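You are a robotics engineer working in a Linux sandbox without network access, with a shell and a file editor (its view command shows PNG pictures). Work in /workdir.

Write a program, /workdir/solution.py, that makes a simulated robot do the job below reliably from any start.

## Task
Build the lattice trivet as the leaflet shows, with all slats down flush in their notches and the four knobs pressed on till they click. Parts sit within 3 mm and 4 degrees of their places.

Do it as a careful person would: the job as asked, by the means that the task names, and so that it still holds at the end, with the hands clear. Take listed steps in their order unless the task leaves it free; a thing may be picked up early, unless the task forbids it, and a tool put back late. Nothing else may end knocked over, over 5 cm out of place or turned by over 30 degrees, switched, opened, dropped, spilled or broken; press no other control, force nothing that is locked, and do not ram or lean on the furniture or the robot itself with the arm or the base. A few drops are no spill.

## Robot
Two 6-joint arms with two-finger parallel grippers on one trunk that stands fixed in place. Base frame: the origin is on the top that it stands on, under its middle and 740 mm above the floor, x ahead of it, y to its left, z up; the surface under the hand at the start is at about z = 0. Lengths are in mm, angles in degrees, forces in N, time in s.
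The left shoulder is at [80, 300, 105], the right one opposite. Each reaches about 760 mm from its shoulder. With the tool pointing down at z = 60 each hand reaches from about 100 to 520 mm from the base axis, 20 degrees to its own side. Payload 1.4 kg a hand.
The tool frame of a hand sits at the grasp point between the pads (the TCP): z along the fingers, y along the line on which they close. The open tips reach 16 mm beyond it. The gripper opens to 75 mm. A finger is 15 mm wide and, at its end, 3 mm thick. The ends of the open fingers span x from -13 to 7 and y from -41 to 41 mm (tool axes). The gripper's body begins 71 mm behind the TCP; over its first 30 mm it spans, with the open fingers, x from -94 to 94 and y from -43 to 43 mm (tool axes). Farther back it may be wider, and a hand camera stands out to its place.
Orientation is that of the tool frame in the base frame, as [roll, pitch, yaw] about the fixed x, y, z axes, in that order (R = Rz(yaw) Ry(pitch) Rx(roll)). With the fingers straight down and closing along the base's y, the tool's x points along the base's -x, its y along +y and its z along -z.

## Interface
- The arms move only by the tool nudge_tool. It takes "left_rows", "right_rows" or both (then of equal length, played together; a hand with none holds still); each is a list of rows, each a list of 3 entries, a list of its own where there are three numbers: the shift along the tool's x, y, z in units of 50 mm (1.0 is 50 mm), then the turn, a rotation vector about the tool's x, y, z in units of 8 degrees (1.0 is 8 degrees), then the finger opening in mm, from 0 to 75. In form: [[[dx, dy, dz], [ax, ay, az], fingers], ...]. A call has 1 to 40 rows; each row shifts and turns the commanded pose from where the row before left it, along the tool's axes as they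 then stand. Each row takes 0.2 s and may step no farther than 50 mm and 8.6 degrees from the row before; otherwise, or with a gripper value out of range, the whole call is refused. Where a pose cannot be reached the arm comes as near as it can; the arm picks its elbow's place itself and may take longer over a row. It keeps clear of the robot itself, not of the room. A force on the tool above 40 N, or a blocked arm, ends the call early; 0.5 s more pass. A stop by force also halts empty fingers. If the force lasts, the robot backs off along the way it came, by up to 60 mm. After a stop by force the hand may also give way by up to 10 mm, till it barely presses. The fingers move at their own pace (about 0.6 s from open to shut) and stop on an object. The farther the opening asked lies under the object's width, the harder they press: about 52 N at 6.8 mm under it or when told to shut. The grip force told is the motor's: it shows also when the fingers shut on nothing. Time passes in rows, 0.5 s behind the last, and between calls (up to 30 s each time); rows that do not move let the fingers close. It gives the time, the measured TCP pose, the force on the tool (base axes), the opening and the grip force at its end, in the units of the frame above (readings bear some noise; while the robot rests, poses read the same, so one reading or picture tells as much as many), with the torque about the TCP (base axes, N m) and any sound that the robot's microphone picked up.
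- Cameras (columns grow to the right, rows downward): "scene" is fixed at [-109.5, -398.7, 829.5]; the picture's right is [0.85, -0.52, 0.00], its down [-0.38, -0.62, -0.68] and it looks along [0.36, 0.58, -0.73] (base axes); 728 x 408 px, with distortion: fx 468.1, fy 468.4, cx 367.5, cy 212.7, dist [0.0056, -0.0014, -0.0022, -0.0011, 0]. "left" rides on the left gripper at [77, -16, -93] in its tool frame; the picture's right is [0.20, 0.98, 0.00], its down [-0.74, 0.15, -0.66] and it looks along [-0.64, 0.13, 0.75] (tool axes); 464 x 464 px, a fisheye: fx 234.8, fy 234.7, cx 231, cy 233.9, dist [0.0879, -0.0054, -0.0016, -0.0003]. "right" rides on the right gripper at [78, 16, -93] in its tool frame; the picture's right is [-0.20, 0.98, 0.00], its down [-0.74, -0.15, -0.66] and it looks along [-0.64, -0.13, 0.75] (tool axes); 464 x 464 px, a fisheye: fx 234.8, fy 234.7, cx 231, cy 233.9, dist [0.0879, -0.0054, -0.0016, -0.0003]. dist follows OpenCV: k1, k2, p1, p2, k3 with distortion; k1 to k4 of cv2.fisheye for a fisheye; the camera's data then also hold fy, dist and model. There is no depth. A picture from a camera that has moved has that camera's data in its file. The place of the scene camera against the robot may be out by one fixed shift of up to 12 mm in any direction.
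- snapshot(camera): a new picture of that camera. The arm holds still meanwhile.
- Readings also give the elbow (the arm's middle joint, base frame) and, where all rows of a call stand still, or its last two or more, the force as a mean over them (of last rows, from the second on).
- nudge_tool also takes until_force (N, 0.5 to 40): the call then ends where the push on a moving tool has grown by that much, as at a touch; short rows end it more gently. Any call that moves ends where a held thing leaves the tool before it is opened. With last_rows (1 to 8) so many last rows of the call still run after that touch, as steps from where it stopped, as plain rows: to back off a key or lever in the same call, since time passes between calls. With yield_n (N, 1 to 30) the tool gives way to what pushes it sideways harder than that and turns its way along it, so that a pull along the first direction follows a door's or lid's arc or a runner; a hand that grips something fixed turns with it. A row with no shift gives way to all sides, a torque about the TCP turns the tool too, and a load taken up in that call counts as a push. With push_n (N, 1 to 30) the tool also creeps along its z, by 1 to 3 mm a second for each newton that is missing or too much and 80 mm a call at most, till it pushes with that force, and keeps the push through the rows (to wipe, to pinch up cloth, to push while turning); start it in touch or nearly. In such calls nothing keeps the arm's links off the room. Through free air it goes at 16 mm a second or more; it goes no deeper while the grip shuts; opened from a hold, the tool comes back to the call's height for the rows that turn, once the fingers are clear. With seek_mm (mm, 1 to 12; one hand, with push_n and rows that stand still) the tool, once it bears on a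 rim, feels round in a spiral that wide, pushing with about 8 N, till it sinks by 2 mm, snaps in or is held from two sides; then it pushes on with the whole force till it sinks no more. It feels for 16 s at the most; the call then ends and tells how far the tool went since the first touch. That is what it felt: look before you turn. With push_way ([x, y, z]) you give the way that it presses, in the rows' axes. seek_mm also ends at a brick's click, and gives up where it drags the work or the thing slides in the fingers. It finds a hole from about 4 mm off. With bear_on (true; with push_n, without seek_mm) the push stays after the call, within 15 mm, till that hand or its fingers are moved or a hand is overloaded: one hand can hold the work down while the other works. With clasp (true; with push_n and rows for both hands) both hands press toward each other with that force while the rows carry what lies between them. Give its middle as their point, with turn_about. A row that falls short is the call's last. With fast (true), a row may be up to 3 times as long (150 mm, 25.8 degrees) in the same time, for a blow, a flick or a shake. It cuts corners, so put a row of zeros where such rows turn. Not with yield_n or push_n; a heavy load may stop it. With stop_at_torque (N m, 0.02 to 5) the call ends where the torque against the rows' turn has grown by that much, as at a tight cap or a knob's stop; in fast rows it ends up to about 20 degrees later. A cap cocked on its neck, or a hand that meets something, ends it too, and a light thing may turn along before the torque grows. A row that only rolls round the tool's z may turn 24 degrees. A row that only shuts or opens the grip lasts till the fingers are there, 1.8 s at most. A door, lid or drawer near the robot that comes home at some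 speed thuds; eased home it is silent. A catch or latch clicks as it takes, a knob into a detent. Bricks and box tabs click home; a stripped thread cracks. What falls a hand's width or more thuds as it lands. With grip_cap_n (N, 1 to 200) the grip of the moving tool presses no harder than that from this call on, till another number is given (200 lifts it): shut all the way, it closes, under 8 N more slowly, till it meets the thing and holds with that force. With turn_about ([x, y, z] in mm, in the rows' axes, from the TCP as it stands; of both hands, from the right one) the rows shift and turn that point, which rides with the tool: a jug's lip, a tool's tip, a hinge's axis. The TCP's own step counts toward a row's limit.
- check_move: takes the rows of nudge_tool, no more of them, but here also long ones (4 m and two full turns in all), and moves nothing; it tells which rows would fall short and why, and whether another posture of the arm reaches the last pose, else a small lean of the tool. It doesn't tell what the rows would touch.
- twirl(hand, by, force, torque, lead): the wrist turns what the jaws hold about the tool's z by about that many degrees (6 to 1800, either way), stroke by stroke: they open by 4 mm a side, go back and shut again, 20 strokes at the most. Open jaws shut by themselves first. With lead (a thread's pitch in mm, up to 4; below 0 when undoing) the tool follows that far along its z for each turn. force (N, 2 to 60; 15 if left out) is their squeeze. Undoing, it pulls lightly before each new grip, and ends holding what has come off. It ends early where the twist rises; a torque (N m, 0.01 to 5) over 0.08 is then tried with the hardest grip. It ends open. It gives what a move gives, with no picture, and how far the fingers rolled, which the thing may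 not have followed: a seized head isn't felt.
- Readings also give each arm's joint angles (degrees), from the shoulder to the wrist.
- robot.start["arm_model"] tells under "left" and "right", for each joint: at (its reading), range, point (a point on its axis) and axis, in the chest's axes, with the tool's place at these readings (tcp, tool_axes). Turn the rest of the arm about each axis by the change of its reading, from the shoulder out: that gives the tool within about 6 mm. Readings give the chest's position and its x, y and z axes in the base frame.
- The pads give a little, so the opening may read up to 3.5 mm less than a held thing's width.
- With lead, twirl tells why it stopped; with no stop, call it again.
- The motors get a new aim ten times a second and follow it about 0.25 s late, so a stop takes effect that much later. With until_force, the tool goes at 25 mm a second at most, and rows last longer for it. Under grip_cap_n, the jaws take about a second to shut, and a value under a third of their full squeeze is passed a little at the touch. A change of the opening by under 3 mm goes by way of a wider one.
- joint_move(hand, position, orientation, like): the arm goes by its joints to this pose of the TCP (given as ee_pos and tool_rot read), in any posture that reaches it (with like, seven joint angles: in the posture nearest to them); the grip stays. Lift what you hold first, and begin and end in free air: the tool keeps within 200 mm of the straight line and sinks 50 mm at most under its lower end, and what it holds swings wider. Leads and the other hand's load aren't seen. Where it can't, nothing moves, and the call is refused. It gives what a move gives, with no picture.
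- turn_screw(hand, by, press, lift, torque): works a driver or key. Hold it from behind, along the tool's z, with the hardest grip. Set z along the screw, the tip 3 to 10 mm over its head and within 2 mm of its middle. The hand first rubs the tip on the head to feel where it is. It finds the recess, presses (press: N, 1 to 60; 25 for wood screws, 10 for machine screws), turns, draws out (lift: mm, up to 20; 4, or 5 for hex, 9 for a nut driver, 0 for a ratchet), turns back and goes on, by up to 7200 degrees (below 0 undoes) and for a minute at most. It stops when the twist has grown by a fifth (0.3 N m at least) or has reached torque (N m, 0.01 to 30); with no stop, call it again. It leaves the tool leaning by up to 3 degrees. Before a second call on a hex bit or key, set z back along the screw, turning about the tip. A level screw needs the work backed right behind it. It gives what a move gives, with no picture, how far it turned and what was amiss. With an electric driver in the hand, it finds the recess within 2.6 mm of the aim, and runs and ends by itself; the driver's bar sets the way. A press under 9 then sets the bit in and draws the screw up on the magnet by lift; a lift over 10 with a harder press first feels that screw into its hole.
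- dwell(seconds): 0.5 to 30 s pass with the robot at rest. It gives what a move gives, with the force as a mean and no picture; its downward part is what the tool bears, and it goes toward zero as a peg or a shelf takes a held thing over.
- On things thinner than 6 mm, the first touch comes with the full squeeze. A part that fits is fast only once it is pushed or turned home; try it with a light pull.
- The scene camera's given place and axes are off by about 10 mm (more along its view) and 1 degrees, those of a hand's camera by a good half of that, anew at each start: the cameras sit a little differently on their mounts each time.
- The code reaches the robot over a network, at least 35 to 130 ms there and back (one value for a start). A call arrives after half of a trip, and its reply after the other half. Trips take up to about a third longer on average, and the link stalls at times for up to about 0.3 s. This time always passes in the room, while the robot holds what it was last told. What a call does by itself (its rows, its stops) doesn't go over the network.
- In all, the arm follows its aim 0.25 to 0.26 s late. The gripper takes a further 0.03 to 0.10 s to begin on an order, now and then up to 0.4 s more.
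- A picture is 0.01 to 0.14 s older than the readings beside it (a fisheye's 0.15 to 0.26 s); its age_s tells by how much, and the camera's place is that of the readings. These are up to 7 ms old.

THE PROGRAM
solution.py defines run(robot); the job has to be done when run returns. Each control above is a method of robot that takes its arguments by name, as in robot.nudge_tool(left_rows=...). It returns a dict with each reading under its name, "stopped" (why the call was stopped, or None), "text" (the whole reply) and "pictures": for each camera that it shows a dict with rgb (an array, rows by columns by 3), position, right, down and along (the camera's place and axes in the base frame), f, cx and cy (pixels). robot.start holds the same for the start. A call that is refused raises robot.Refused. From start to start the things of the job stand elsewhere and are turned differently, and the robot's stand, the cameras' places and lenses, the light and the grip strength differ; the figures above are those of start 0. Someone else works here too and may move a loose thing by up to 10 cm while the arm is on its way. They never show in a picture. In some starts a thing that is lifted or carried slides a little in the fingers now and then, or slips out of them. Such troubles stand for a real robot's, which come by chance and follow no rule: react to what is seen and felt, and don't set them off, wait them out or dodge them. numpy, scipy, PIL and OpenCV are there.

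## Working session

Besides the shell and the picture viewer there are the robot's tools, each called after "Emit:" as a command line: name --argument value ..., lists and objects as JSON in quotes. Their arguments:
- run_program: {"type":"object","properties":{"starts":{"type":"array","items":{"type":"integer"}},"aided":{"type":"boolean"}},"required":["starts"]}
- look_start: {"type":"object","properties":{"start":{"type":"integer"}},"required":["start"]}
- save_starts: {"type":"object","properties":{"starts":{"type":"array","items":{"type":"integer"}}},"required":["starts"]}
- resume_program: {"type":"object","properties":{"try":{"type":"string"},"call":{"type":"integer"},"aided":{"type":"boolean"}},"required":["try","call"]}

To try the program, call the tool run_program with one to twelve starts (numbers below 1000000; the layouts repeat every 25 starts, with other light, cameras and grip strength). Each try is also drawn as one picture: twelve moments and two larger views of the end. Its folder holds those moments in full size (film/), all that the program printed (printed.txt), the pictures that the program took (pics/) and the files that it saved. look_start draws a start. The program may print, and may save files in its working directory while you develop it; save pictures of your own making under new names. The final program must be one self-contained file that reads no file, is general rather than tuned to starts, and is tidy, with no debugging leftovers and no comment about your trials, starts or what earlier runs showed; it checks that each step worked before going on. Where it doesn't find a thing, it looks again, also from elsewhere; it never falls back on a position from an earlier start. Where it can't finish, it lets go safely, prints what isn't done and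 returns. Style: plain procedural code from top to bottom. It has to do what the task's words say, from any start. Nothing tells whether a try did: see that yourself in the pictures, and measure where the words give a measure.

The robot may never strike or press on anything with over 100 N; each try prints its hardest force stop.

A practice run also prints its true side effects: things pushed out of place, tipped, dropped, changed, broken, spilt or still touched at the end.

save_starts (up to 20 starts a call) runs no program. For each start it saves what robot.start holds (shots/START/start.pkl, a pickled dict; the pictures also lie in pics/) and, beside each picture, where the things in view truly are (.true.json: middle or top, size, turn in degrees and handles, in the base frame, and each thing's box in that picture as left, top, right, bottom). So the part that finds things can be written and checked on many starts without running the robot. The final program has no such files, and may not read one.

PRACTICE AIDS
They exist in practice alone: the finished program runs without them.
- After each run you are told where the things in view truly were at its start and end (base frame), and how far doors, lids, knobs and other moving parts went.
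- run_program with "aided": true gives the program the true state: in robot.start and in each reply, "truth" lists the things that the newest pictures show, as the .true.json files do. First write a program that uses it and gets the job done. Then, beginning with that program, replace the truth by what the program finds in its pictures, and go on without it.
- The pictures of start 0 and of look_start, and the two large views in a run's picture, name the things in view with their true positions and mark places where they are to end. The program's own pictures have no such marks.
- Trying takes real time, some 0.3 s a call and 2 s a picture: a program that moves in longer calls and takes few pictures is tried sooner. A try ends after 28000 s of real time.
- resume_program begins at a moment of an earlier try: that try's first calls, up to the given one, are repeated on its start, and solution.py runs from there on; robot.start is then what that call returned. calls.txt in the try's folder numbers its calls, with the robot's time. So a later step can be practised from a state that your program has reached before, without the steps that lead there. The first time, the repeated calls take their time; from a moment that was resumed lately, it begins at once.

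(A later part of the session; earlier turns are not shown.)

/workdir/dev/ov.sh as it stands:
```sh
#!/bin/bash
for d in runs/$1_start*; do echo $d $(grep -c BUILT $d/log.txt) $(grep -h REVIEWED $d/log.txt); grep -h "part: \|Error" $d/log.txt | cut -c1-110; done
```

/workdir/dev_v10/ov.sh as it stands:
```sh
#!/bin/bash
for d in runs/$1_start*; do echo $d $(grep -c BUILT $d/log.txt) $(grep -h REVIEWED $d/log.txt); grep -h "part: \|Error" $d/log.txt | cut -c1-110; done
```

Emit:
run_program --starts '[508,509,510,511,512,514,515,517,518,521,522,523]' --aided true

```text
start 508: the program ran to its end; ended at 751 s after 416 calls; force stops 0; side effects: none; picture: runs/034_start508/film.png
truly, at the start (base frame, mm): trivet frame middle [254.0, 177.0, 18.0], turned -96.0 degrees; long slat middle [177.0, 462.0, 10.0], turned -99.0 degrees; long slat middle [237.0, 465.0, 10.0], turned -89.0 degrees; long slat middle [280.0, 475.0, 10.0], turned -87.0 degrees; long slat middle [326.0, 471.0, 10.0], turned -88.0 degrees; short slat middle [276.0, -112.0, 10.0], turned -6.0 degrees; short slat middle [208.0, 12.0, 10.0], turned -4.0 degrees; short slat middle [264.0, -30.0, 10.0], turned -3.0 degrees; short slat middle [265.0, -194.0, 10.0], turned -4.0 degrees; short slat middle [273.0, -73.0, 10.0], turned 0.0 degrees; corner knob middle [380.0, 504.0, 11.0], turned 86.0 degrees; corner knob middle [415.0, 380.0, 11.0], turned 114.0 degrees; corner knob middle [390.0, 424.0, 11.0], turned 90.0 degrees; corner knob middle [409.0, 311.0, 11.0], turned 125.0 degrees; art brush middle [627.0, -311.0, 125.0], turned 25.0 degrees; tall glass middle [618.0, -329.0, 75.0], turned -70.0 degrees
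truly, at the end (base frame, mm): trivet frame middle [254.0, 177.0, 18.0], turned -96.0 degrees; long slat middle [308.0, 171.0, 18.0], turned 84.0 degrees; long slat middle [272.0, 175.0, 18.0], turned 84.0 degrees; long slat middle [236.0, 179.0, 18.0], turned 84.0 degrees; long slat middle [200.0, 183.0, 18.0], turned 84.0 degrees; short slat middle [262.0, 253.0, 18.0], turned -6.0 degrees; short slat middle [249.0, 140.0, 18.0], turned -6.0 degrees; short slat middle [245.0, 102.0, 18.0], turned -6.0 degrees; short slat middle [258.0, 215.0, 18.0], turned -6.0 degrees; short slat middle [254.0, 177.0, 18.0], turned -6.0 degrees; corner knob middle [332.0, 54.0, 39.0], turned 19.0 degrees; corner knob middle [151.0, 74.0, 39.0], turned -38.0 degrees; corner knob middle [176.0, 301.0, 39.0], turned 65.0 degrees; corner knob middle [357.0, 281.0, 39.0], turned 45.0 degrees; leaflet middle [557.0, 255.0, 133.0], turned -88.0 degrees

start 509: the program ran to its end; ended at 831 s after 470 calls; force stops 0; side effects: none; picture: runs/034_start509/film.png
truly, at the start (base frame, mm): trivet frame middle [249.0, 136.0, 18.0], turned -85.0 degrees; long slat middle [171.0, 410.0, 10.0], turned -83.0 degrees; long slat middle [234.0, 461.0, 10.0], turned -88.0 degrees; long slat middle [277.0, 428.0, 10.0], turned -92.0 degrees; long slat middle [313.0, 412.0, 10.0], turned -90.0 degrees; short slat middle [292.0, -159.0, 10.0], turned -1.0 degrees; short slat middle [265.0, -35.0, 10.0], turned 9.0 degrees; short slat middle [259.0, -87.0, 10.0], turned 2.0 degrees; short slat middle [217.0, -231.0, 10.0], turned -22.0 degrees; short slat middle [273.0, -123.0, 10.0], turned 0.0 degrees; corner knob middle [378.0, 491.0, 11.0], turned 86.0 degrees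; corner knob middle [477.0, 309.0, 11.0], turned 127.0 degrees; corner knob middle [376.0, 386.0, 11.0], turned 69.0 degrees; corner knob middle [354.0, 322.0, 11.0], turned 105.0 degrees; art brush middle [627.0, -361.0, 125.0], turned 25.0 degrees; tall glass middle [618.0, -379.0, 75.0], turned -70.0 degrees
truly, at the end (base frame, mm): trivet frame middle [250.0, 135.0, 18.0], turned -85.0 degrees; long slat middle [303.0, 141.0, 18.0], turned 95.0 degrees; long slat middle [196.0, 130.0, 18.0], turned 95.0 degrees; long slat middle [268.0, 137.0, 18.0], turned 95.0 degrees; long slat middle [232.0, 133.0, 18.0], turned 95.0 degrees; short slat middle [257.0, 60.0, 18.0], turned -175.0 degrees; short slat middle [246.0, 173.0, 18.0], turned 5.0 degrees; short slat middle [243.0, 211.0, 18.0], turned 5.0 degrees; short slat middle [253.0, 98.0, 18.0], turned -175.0 degrees; short slat middle [250.0, 135.0, 18.0], turned 5.0 degrees; corner knob middle [149.0, 241.0, 39.0], turned 62.0 degrees; corner knob middle [330.0, 257.0, 39.0], turned 42.0 degrees; corner knob middle [170.0, 13.0, 39.0], turned -16.0 degrees; corner knob middle [351.0, 30.0, 39.0], turned -9.0 degrees; leaflet middle [544.0, 45.0, 133.0], turned -99.0 degrees

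start 510: the program ran to its end; ended at 859 s after 490 calls; force stops 0; side effects: none; picture: runs/034_start510/film.png
truly, at the start (base frame, mm): trivet frame middle [235.0, 132.0, 18.0], turned -80.0 degrees; long slat middle [151.0, 432.0, 10.0], turned -91.0 degrees; long slat middle [217.0, 448.0, 10.0], turned -84.0 degrees; long slat middle [264.0, 429.0, 10.0], turned -87.0 degrees; long slat middle [307.0, 441.0, 10.0], turned -93.0 degrees; short slat middle [385.0, -178.0, 10.0], turned -3.0 degrees; short slat middle [225.0, -37.0, 10.0], turned -3.0 degrees; short slat middle [265.0, -79.0, 10.0], turned 3.0 degrees; short slat middle [300.0, -224.0, 10.0], turned 0.0 degrees; short slat middle [309.0, -125.0, 10.0], turned -2.0 degrees; corner knob middle [352.0, 495.0, 11.0], turned 119.0 degrees; corner knob middle [355.0, 410.0, 11.0], turned 106.0 degrees; corner knob middle [363.0, 355.0, 11.0], turned 90.0 degrees; corner knob middle [351.0, 313.0, 11.0], turned 87.0 degrees; art brush middle [627.0, -361.0, 125.0], turned 25.0 degrees; tall glass middle [618.0, -379.0, 75.0], turned -70.0 degrees
truly, at the end (base frame, mm): trivet frame middle [234.0, 132.0, 18.0], turned -81.0 degrees; long slat middle [288.0, 141.0, 18.0], turned 99.0 degrees; long slat middle [181.0, 123.0, 18.0], turned 99.0 degrees; long slat middle [216.0, 129.0, 18.0], turned 99.0 degrees; long slat middle [252.0, 135.0, 18.0], turned 99.0 degrees; short slat middle [247.0, 57.0, 18.0], turned 9.0 degrees; short slat middle [228.0, 170.0, 18.0], turned 9.0 degrees; short slat middle [222.0, 207.0, 18.0], turned 9.0 degrees; short slat middle [240.0, 95.0, 18.0], turned 9.0 degrees; short slat middle [234.0, 132.0, 18.0], turned 9.0 degrees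; corner knob middle [343.0, 34.0, 39.0], turned 6.0 degrees; corner knob middle [163.0, 5.0, 39.0], turned -24.0 degrees; corner knob middle [306.0, 259.0, 39.0], turned -21.0 degrees; corner knob middle [126.0, 230.0, 39.0], turned 136.0 degrees; art brush middle [627.0, -361.0, 125.0], turned 25.0 degrees

start 511: the program ran to its end; ended at 691 s after 391 calls; force stops 0; side effects: none; picture: runs/034_start511/film.png
truly, at the start (base frame, mm): trivet frame middle [249.0, 230.0, 18.0], turned -87.0 degrees; long slat middle [94.0, 516.0, 10.0], turned -103.0 degrees; long slat middle [183.0, 506.0, 10.0], turned -105.0 degrees; long slat middle [265.0, 525.0, 10.0], turned -95.0 degrees; long slat middle [317.0, 509.0, 10.0], turned -92.0 degrees; short slat middle [314.0, -60.0, 10.0], turned -4.0 degrees; short slat middle [266.0, 66.0, 10.0], turned 1.0 degrees; short slat middle [218.0, 22.0, 10.0], turned 6.0 degrees; short slat middle [185.0, -139.0, 10.0], turned 24.0 degrees; short slat middle [273.0, -23.0, 10.0], turned 0.0 degrees; corner knob middle [423.0, 571.0, 11.0], turned 60.0 degrees; corner knob middle [442.0, 497.0, 11.0], turned 95.0 degrees; corner knob middle [359.0, 450.0, 11.0], turned 64.0 degrees; corner knob middle [368.0, 405.0, 11.0], turned 88.0 degrees; tall glass middle [618.0, -279.0, 75.0], turned -70.0 degrees; art brush middle [627.0, -261.0, 125.0], turned 25.0 degrees
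truly, at the end (base frame, mm): trivet frame middle [249.0, 230.0, 18.0], turned -87.0 degrees; long slat middle [231.0, 228.0, 18.0], turned 93.0 degrees; long slat middle [195.0, 226.0, 18.0], turned 93.0 degrees; long slat middle [303.0, 233.0, 18.0], turned 93.0 degrees; long slat middle [267.0, 231.0, 18.0], turned 93.0 degrees; short slat middle [244.0, 305.0, 18.0], turned 3.0 degrees; short slat middle [251.0, 191.0, 18.0], turned 3.0 degrees; short slat middle [253.0, 154.0, 18.0], turned 3.0 degrees; short slat middle [246.0, 267.0, 18.0], turned 3.0 degrees; short slat middle [249.0, 230.0, 18.0], turned 3.0 degrees; corner knob middle [165.0, 110.0, 39.0], turned -32.0 degrees; corner knob middle [346.0, 121.0, 39.0], turned 35.0 degrees; corner knob middle [333.0, 349.0, 39.0], turned 48.0 degrees; corner knob middle [151.0, 338.0, 39.0], turned 129.0 degrees; leaflet middle [537.0, 217.0, 133.0], turned -97.0 degrees

start 512: the program ran to its end; ended at 716 s after 395 calls; force stops 0; side effects: none; picture: runs/034_start512/film.png
truly, at the start (base frame, mm): trivet frame middle [237.0, 242.0, 18.0], turned -93.0 degrees; long slat middle [145.0, 545.0, 10.0], turned -109.0 degrees; long slat middle [220.0, 534.0, 10.0], turned -92.0 degrees; long slat middle [281.0, 550.0, 10.0], turned -91.0 degrees; long slat middle [318.0, 515.0, 10.0], turned -87.0 degrees; short slat middle [266.0, -62.0, 10.0], turned 1.0 degrees; short slat middle [306.0, 62.0, 10.0], turned 2.0 degrees; short slat middle [298.0, 23.0, 10.0], turned -4.0 degrees; short slat middle [200.0, -137.0, 10.0], turned -28.0 degrees; short slat middle [238.0, -23.0, 10.0], turned -3.0 degrees; corner knob middle [441.0, 572.0, 11.0], turned 80.0 degrees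; corner knob middle [381.0, 522.0, 11.0], turned 95.0 degrees; corner knob middle [359.0, 468.0, 11.0], turned 80.0 degrees; corner knob middle [377.0, 382.0, 11.0], turned 101.0 degrees; tall glass middle [618.0, -279.0, 75.0], turned -70.0 degrees; art brush middle [627.0, -261.0, 125.0], turned 25.0 degrees
truly, at the end (base frame, mm): trivet frame middle [237.0, 242.0, 18.0], turned -93.0 degrees; long slat middle [290.0, 240.0, 18.0], turned 87.0 degrees; long slat middle [255.0, 241.0, 18.0], turned 87.0 degrees; long slat middle [218.0, 243.0, 18.0], turned 87.0 degrees; long slat middle [182.0, 245.0, 18.0], turned -93.0 degrees; short slat middle [237.0, 242.0, 18.0], turned -3.0 degrees; short slat middle [235.0, 204.0, 18.0], turned -3.0 degrees; short slat middle [240.0, 318.0, 18.0], turned -3.0 degrees; short slat middle [238.0, 280.0, 18.0], turned -3.0 degrees; short slat middle [233.0, 166.0, 18.0], turned -3.0 degrees; corner knob middle [141.0, 132.0, 39.0], turned -54.0 degrees; corner knob middle [333.0, 352.0, 39.0], turned 56.0 degrees; corner knob middle [151.0, 360.0, 39.0], turned 107.0 degrees; corner knob middle [323.0, 124.0, 39.0], turned 2.0 degrees; leaflet middle [533.0, 321.0, 133.0], turned -93.0 degrees

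start 514: the program ran to its end; ended at 821 s after 456 calls; force stops 0; side effects: none; picture: runs/034_start514/film.png
truly, at the start (base frame, mm): trivet frame middle [244.0, 172.0, 18.0], turned -88.0 degrees; long slat middle [153.0, 467.0, 10.0], turned -104.0 degrees; long slat middle [235.0, 473.0, 10.0], turned -91.0 degrees; long slat middle [269.0, 462.0, 10.0], turned -90.0 degrees; long slat middle [314.0, 451.0, 10.0], turned -95.0 degrees; short slat middle [343.0, -119.0, 10.0], turned -7.0 degrees; short slat middle [233.0, 19.0, 10.0], turned 1.0 degrees; short slat middle [267.0, -41.0, 10.0], turned 1.0 degrees; short slat middle [345.0, -203.0, 10.0], turned 16.0 degrees; short slat middle [263.0, -74.0, 10.0], turned 2.0 degrees; corner knob middle [486.0, 467.0, 11.0], turned 73.0 degrees; corner knob middle [364.0, 463.0, 11.0], turned 99.0 degrees; corner knob middle [359.0, 409.0, 11.0], turned 98.0 degrees; corner knob middle [363.0, 350.0, 11.0], turned 90.0 degrees; tall glass middle [618.0, -329.0, 75.0], turned -70.0 degrees; art brush middle [631.0, -346.0, 126.0], turned -52.0 degrees
truly, at the end (base frame, mm): trivet frame middle [245.0, 172.0, 18.0], turned -88.0 degrees; long slat middle [227.0, 172.0, 18.0], turned 92.0 degrees; long slat middle [298.0, 174.0, 18.0], turned 92.0 degrees; long slat middle [190.0, 170.0, 18.0], turned 92.0 degrees; long slat middle [262.0, 173.0, 18.0], turned 92.0 degrees; short slat middle [242.0, 248.0, 18.0], turned 2.0 degrees; short slat middle [245.0, 134.0, 18.0], turned 2.0 degrees; short slat middle [246.0, 96.0, 18.0], turned 2.0 degrees; short slat middle [244.0, 210.0, 18.0], turned -178.0 degrees; short slat middle [244.0, 172.0, 18.0], turned 2.0 degrees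; corner knob middle [157.0, 55.0, 39.0], turned -17.0 degrees; corner knob middle [339.0, 61.0, 39.0], turned 12.0 degrees; corner knob middle [332.0, 289.0, 39.0], turned 75.0 degrees; corner knob middle [150.0, 283.0, 39.0], turned 103.0 degrees; leaflet middle [530.0, 183.0, 133.0], turned -103.0 degrees; art brush middle [627.0, -311.0, 125.0], turned 25.0 degrees

start 515: the program ran to its end; ended at 752 s after 419 calls; force stops 0; side effects: none; picture: runs/034_start515/film.png
truly, at the start (base frame, mm): trivet frame middle [242.0, 129.0, 18.0], turned -94.0 degrees; long slat middle [169.0, 415.0, 10.0], turned -91.0 degrees; long slat middle [228.0, 403.0, 10.0], turned -84.0 degrees; long slat middle [269.0, 412.0, 10.0], turned -90.0 degrees; long slat middle [297.0, 444.0, 10.0], turned -90.0 degrees; short slat middle [256.0, -173.0, 10.0], turned 4.0 degrees; short slat middle [293.0, -32.0, 10.0], turned -5.0 degrees; short slat middle [236.0, -82.0, 10.0], turned -7.0 degrees; short slat middle [267.0, -234.0, 10.0], turned -7.0 degrees; short slat middle [259.0, -125.0, 10.0], turned -1.0 degrees; corner knob middle [366.0, 459.0, 11.0], turned 92.0 degrees; corner knob middle [368.0, 411.0, 11.0], turned 118.0 degrees; corner knob middle [370.0, 368.0, 11.0], turned 89.0 degrees; corner knob middle [342.0, 329.0, 11.0], turned 92.0 degrees; tall glass middle [618.0, -379.0, 75.0], turned -70.0 degrees; masking tape middle [620.0, 640.0, 13.0], turned -120.0 degrees
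truly, at the end (base frame, mm): trivet frame middle [242.0, 129.0, 18.0], turned -94.0 degrees; long slat middle [188.0, 132.0, 18.0], turned 86.0 degrees; long slat middle [296.0, 125.0, 18.0], turned 86.0 degrees; long slat middle [260.0, 127.0, 18.0], turned 86.0 degrees; long slat middle [224.0, 130.0, 18.0], turned 86.0 degrees; short slat middle [247.0, 204.0, 18.0], turned -4.0 degrees; short slat middle [239.0, 91.0, 18.0], turned -4.0 degrees; short slat middle [237.0, 53.0, 18.0], turned -4.0 degrees; short slat middle [244.0, 167.0, 18.0], turned -4.0 degrees; short slat middle [242.0, 129.0, 18.0], turned -4.0 degrees; corner knob middle [159.0, 248.0, 39.0], turned 53.0 degrees; corner knob middle [144.0, 21.0, 39.0], turned -60.0 degrees; corner knob middle [325.0, 9.0, 39.0], turned -41.0 degrees; corner knob middle [340.0, 236.0, 39.0], turned 77.0 degrees; leaflet middle [544.0, 249.0, 133.0], turned -79.0 degrees

start 517: the program ran to its end; ended at 674 s after 379 calls; force stops 0; side effects: none; picture: runs/034_start517/film.png
truly, at the start (base frame, mm): trivet frame middle [242.0, 228.0, 18.0], turned -90.0 degrees; long slat middle [116.0, 527.0, 10.0], turned -87.0 degrees; long slat middle [207.0, 530.0, 10.0], turned -89.0 degrees; long slat middle [255.0, 523.0, 10.0], turned -94.0 degrees; long slat middle [292.0, 512.0, 10.0], turned -90.0 degrees; short slat middle [345.0, -62.0, 10.0], turned -4.0 degrees; short slat middle [241.0, 72.0, 10.0], turned 3.0 degrees; short slat middle [183.0, 23.0, 10.0], turned -5.0 degrees; short slat middle [187.0, -140.0, 10.0], turned -18.0 degrees; short slat middle [273.0, -23.0, 10.0], turned 0.0 degrees; corner knob middle [384.0, 594.0, 11.0], turned 66.0 degrees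; corner knob middle [412.0, 534.0, 11.0], turned 81.0 degrees; corner knob middle [330.0, 470.0, 11.0], turned 85.0 degrees; corner knob middle [331.0, 392.0, 11.0], turned 93.0 degrees; tall glass middle [618.0, -279.0, 75.0], turned -70.0 degrees
truly, at the end (base frame, mm): trivet frame middle [242.0, 228.0, 18.0], turned -89.0 degrees; long slat middle [296.0, 229.0, 18.0], turned 91.0 degrees; long slat middle [188.0, 227.0, 18.0], turned -89.0 degrees; long slat middle [224.0, 228.0, 18.0], turned 91.0 degrees; long slat middle [260.0, 229.0, 18.0], turned 91.0 degrees; short slat middle [243.0, 152.0, 18.0], turned 1.0 degrees; short slat middle [241.0, 266.0, 18.0], turned 1.0 degrees; short slat middle [241.0, 304.0, 18.0], turned 1.0 degrees; short slat middle [243.0, 190.0, 18.0], turned 1.0 degrees; short slat middle [242.0, 228.0, 18.0], turned 1.0 degrees; corner knob middle [149.0, 341.0, 39.0], turned -179.0 degrees; corner knob middle [331.0, 344.0, 39.0], turned 51.0 degrees; corner knob middle [335.0, 116.0, 39.0], turned 20.0 degrees; corner knob middle [153.0, 113.0, 39.0], turned -21.0 degrees; leaflet middle [508.0, 253.0, 133.0], turned -89.0 degrees

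start 518: the program ran to its end; ended at 757 s after 432 calls; force stops 0; side effects: none; picture: runs/034_start518/film.png
truly, at the start (base frame, mm): trivet frame middle [245.0, 128.0, 18.0], turned -86.0 degrees; long slat middle [162.0, 442.0, 10.0], turned -96.0 degrees; long slat middle [219.0, 427.0, 10.0], turned -93.0 degrees; long slat middle [266.0, 436.0, 10.0], turned -90.0 degrees; long slat middle [302.0, 439.0, 10.0], turned -90.0 degrees; short slat middle [304.0, -176.0, 10.0], turned 2.0 degrees; short slat middle [273.0, -38.0, 10.0], turned 5.0 degrees; short slat middle [290.0, -90.0, 10.0], turned -1.0 degrees; short slat middle [175.0, -225.0, 10.0], turned 0.0 degrees; short slat middle [308.0, -131.0, 10.0], turned -6.0 degrees; corner knob middle [382.0, 482.0, 11.0], turned 90.0 degrees; corner knob middle [406.0, 401.0, 11.0], turned 108.0 degrees; corner knob middle [352.0, 360.0, 11.0], turned 107.0 degrees; corner knob middle [401.0, 281.0, 11.0], turned 113.0 degrees; art brush middle [627.0, -361.0, 125.0], turned 25.0 degrees; tall glass middle [618.0, -379.0, 75.0], turned -70.0 degrees
truly, at the end (base frame, mm): trivet frame middle [245.0, 127.0, 18.0], turned -86.0 degrees; long slat middle [299.0, 131.0, 18.0], turned 94.0 degrees; long slat middle [263.0, 128.0, 18.0], turned 94.0 degrees; long slat middle [191.0, 123.0, 18.0], turned 94.0 degrees; long slat middle [227.0, 126.0, 18.0], turned 94.0 degrees; short slat middle [251.0, 51.0, 18.0], turned 4.0 degrees; short slat middle [242.0, 165.0, 18.0], turned 4.0 degrees; short slat middle [240.0, 203.0, 18.0], turned 4.0 degrees; short slat middle [248.0, 89.0, 18.0], turned 4.0 degrees; short slat middle [245.0, 127.0, 18.0], turned 4.0 degrees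; corner knob middle [328.0, 247.0, 39.0], turned 47.0 degrees; corner knob middle [146.0, 234.0, 39.0], turned 82.0 degrees; corner knob middle [162.0, 7.0, 39.0], turned 22.0 degrees; corner knob middle [344.0, 20.0, 39.0], turned 63.0 degrees; leaflet middle [531.0, 3.0, 133.0], turned -93.0 degrees

start 521: the program ran to its end; ended at 877 s after 471 calls; force stops 0; side effects: none; picture: runs/034_start521/film.png
truly, at the start (base frame, mm): trivet frame middle [296.0, 124.0, 18.0], turned -92.0 degrees; long slat middle [149.0, 314.0, 10.0], turned -87.0 degrees; long slat middle [210.0, 448.0, 10.0], turned -98.0 degrees; long slat middle [271.0, 403.0, 10.0], turned -95.0 degrees; long slat middle [328.0, 397.0, 10.0], turned -91.0 degrees; short slat middle [253.0, -165.0, 10.0], turned 1.0 degrees; short slat middle [307.0, -34.0, 10.0], turned -4.0 degrees; short slat middle [291.0, -80.0, 10.0], turned 5.0 degrees; short slat middle [229.0, -236.0, 10.0], turned -22.0 degrees; short slat middle [244.0, -128.0, 10.0], turned -1.0 degrees; corner knob middle [415.0, 478.0, 11.0], turned 115.0 degrees; corner knob middle [399.0, 416.0, 11.0], turned 78.0 degrees; corner knob middle [401.0, 342.0, 11.0], turned 77.0 degrees; corner knob middle [394.0, 295.0, 11.0], turned 77.0 degrees; leaflet middle [540.0, 188.0, 133.0], turned -89.0 degrees; tall glass middle [618.0, -379.0, 75.0], turned -70.0 degrees
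truly, at the end (base frame, mm): trivet frame middle [296.0, 124.0, 18.0], turned -92.0 degrees; long slat middle [242.0, 126.0, 18.0], turned -92.0 degrees; long slat middle [350.0, 122.0, 18.0], turned 88.0 degrees; long slat middle [314.0, 124.0, 18.0], turned 88.0 degrees; long slat middle [278.0, 125.0, 18.0], turned 88.0 degrees; short slat middle [299.0, 200.0, 18.0], turned 178.0 degrees; short slat middle [294.0, 86.0, 18.0], turned -2.0 degrees; short slat middle [296.0, 124.0, 18.0], turned -2.0 degrees; short slat middle [297.0, 162.0, 18.0], turned 178.0 degrees; short slat middle [293.0, 48.0, 18.0], turned -2.0 degrees; corner knob middle [383.0, 7.0, 39.0], turned 94.0 degrees; corner knob middle [391.0, 235.0, 39.0], turned 89.0 degrees; corner knob middle [201.0, 14.0, 39.0], turned -74.0 degrees; corner knob middle [209.0, 242.0, 39.0], turned 4.0 degrees; leaflet middle [540.0, 188.0, 133.0], turned -89.0 degrees

start 522: the program ran to its end; ended at 914 s after 541 calls; force stops 0; side effects: none; picture: runs/034_start522/film.png
truly, at the start (base frame, mm): trivet frame middle [343.0, 202.0, 18.0], turned -131.0 degrees; long slat middle [380.0, 481.0, 10.0], turned -118.0 degrees; long slat middle [527.0, 424.0, 10.0], turned -137.0 degrees; long slat middle [485.0, 455.0, 10.0], turned -137.0 degrees; long slat middle [575.0, 408.0, 10.0], turned -129.0 degrees; short slat middle [147.0, -14.0, 10.0], turned -48.0 degrees; short slat middle [210.0, 93.0, 10.0], turned -48.0 degrees; short slat middle [234.0, 10.0, 10.0], turned -43.0 degrees; short slat middle [132.0, -89.0, 10.0], turned -63.0 degrees; short slat middle [185.0, 6.0, 10.0], turned -49.0 degrees; corner knob middle [713.0, 313.0, 11.0], turned 57.0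 degrees; corner knob middle [504.0, 268.0, 11.0], turned 55.0 degrees; corner knob middle [581.0, 308.0, 11.0], turned 8.0 degrees; corner knob middle [542.0, 239.0, 11.0], turned 31.0 degrees; art brush middle [258.0, -416.0, 125.0], turned -20.0 degrees; art brush middle [261.0, -429.0, 126.0], turned -17.0 degrees
truly, at the end (base frame, mm): trivet frame middle [344.0, 202.0, 18.0], turned -131.0 degrees; long slat middle [384.0, 167.0, 18.0], turned -131.0 degrees; long slat middle [330.0, 213.0, 18.0], turned 49.0 degrees; long slat middle [357.0, 190.0, 18.0], turned -131.0 degrees; long slat middle [303.0, 237.0, 18.0], turned -131.0 degrees; short slat middle [393.0, 259.0, 18.0], turned -41.0 degrees; short slat middle [319.0, 173.0, 18.0], turned -41.0 degrees; short slat middle [294.0, 144.0, 18.0], turned -41.0 degrees; short slat middle [368.0, 230.0, 18.0], turned -41.0 degrees; short slat middle [344.0, 202.0, 18.0], turned -41.0 degrees; corner knob middle [200.0, 175.0, 39.0], turned 104.0 degrees; corner knob middle [349.0, 348.0, 39.0], turned -16.0 degrees; corner knob middle [487.0, 229.0, 39.0], turned -3.0 degrees; corner knob middle [338.0, 56.0, 39.0], turned 32.0 degrees; art brush middle [258.0, -416.0, 125.0], turned -20.0 degrees; art brush middle [261.0, -429.0, 126.0], turned -17.0 degrees

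start 523: the program ran to its end; ended at 842 s after 493 calls; force stops 0; side effects: none; picture: runs/034_start523/film.png
truly, at the start (base frame, mm): trivet frame middle [327.0, 196.0, 18.0], turned -140.0 degrees; long slat middle [477.0, 452.0, 10.0], turned -131.0 degrees; long slat middle [507.0, 408.0, 10.0], turned -138.0 degrees; long slat middle [581.0, 409.0, 10.0], turned -135.0 degrees; long slat middle [622.0, 269.0, 10.0], turned -133.0 degrees; short slat middle [185.0, -58.0, 10.0], turned -42.0 degrees; short slat middle [204.0, 84.0, 10.0], turned -47.0 degrees; short slat middle [208.0, 34.0, 10.0], turned -45.0 degrees; short slat middle [146.0, -136.0, 10.0], turned -28.0 degrees; short slat middle [141.0, 36.0, 10.0], turned -45.0 degrees; corner knob middle [659.0, 366.0, 11.0], turned 62.0 degrees; corner knob middle [497.0, 269.0, 11.0], turned 14.0 degrees; corner knob middle [577.0, 339.0, 11.0], turned 18.0 degrees; corner knob middle [552.0, 291.0, 11.0], turned 33.0 degrees; art brush middle [258.0, -416.0, 125.0], turned -20.0 degrees; art brush middle [261.0, -429.0, 126.0], turned -17.0 degrees
truly, at the end (base frame, mm): trivet frame middle [331.0, 193.0, 18.0], turned -140.0 degrees; long slat middle [365.0, 152.0, 18.0], turned -140.0 degrees; long slat middle [342.0, 180.0, 18.0], turned -140.0 degrees; long slat middle [319.0, 207.0, 18.0], turned -140.0 degrees; long slat middle [296.0, 235.0, 18.0], turned -140.0 degrees; short slat middle [389.0, 242.0, 18.0], turned -51.0 degrees; short slat middle [301.0, 169.0, 18.0], turned -50.0 degrees; short slat middle [272.0, 145.0, 18.0], turned -50.0 degrees; short slat middle [360.0, 217.0, 18.0], turned -50.0 degrees; short slat middle [330.0, 194.0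, 18.0], turned -51.0 degrees; corner knob middle [185.0, 191.0, 39.0], turned 52.0 degrees; corner knob middle [361.0, 336.0, 39.0], turned 120.0 degrees; corner knob middle [301.0, 50.0, 39.0], turned -88.0 degrees; corner knob middle [476.0, 196.0, 39.0], turned 19.0 degrees; art brush middle [258.0, -416.0, 125.0], turned -20.0 degrees; art brush middle [261.0, -429.0, 126.0], turned -17.0 degrees
```

```bash
cd /workdir; dev/ov.sh 034
```

```text
runs/034_start508 13 751 c416 REVIEWED 13
runs/034_start509 13 831 c470 REVIEWED 13
runs/034_start510 13 859 c490 REVIEWED 13
 396 c224 pale part: the pale part has gone
runs/034_start511 13 690 c391 REVIEWED 13
  64 c36 long part: the long part has gone
runs/034_start512 13 716 c395 REVIEWED 13
 273 c145 pale part: the pale part has gone
runs/034_start514 13 821 c456 REVIEWED 13
 119 c65 long part: the long part has gone
 224 c123 long part: no long part is in sight and within reach
runs/034_start515 13 752 c419 REVIEWED 13
runs/034_start517 13 674 c379 REVIEWED 13
runs/034_start518 13 757 c432 REVIEWED 13
runs/034_start521 13 877 c471 REVIEWED 13
 216 c113 long part: no long part is in sight and within reach
runs/034_start522 13 914 c541 REVIEWED 13
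 268 c165 long part: the long slat does not go into its notches
runs/034_start523 13 842 c493 REVIEWED 13
```

```bash
cd /workdir; ls; ls dev | head -80; wc -l dev/p*.py solution.py
```

```text
dev
dev_v1
dev_v10
dev_v2
dev_v3
dev_v4
dev_v5
dev_v6
dev_v7
dev_v8
dev_v9
pics
runs
shots
sol_clean_026.py
solution.py
start0
X0.pkl
a.png
a0.png
a22.png
a5.png
b.png
base0.py
base1.py
build.py
crop.py
dbg.py
ed.py
ends.py
env.py
fake.py
fit0.pkl
lay.pkl
lay.py
lg.sh
maps.py
mkres.py
mont.py
o1.txt
o2.txt
ov.sh
p1_geom.py
p2_arm.py
p3_see.py
p4_move.py
p5_find.py
p6_plan.py
p7_steps.py
p8_run.py
plot.py
rl.py
sh.sh
show.py
sm.py
t1.py
t10.py
t11.py
t12.py
t13.py
t14.py
t15.py
t16.py
t17.py
t18.py
t19.py
t2.py
t20.py
t21.py
t22.py
t23.py
t24.py
t25.py
t26.py
t27.py
t28.py
t29.py
t3.py
t30.py
t31.py
t32.py
t33.py
t34.py
t35.py
t36.py
t37.py
t38.py
t39.py
t4.py
t40.py
t41.py
t42.py
t43.py
t44.py
t45.py
t46.py
    85 dev/p1_geom.py
   147 dev/p2_arm.py
   276 dev/p3_see.py
   108 dev/p4_move.py
   319 dev/p5_find.py
   305 dev/p6_plan.py
   513 dev/p7_steps.py
    98 dev/p8_run.py
    17 dev/plot.py
  2012 solution.py
  3880 total
```

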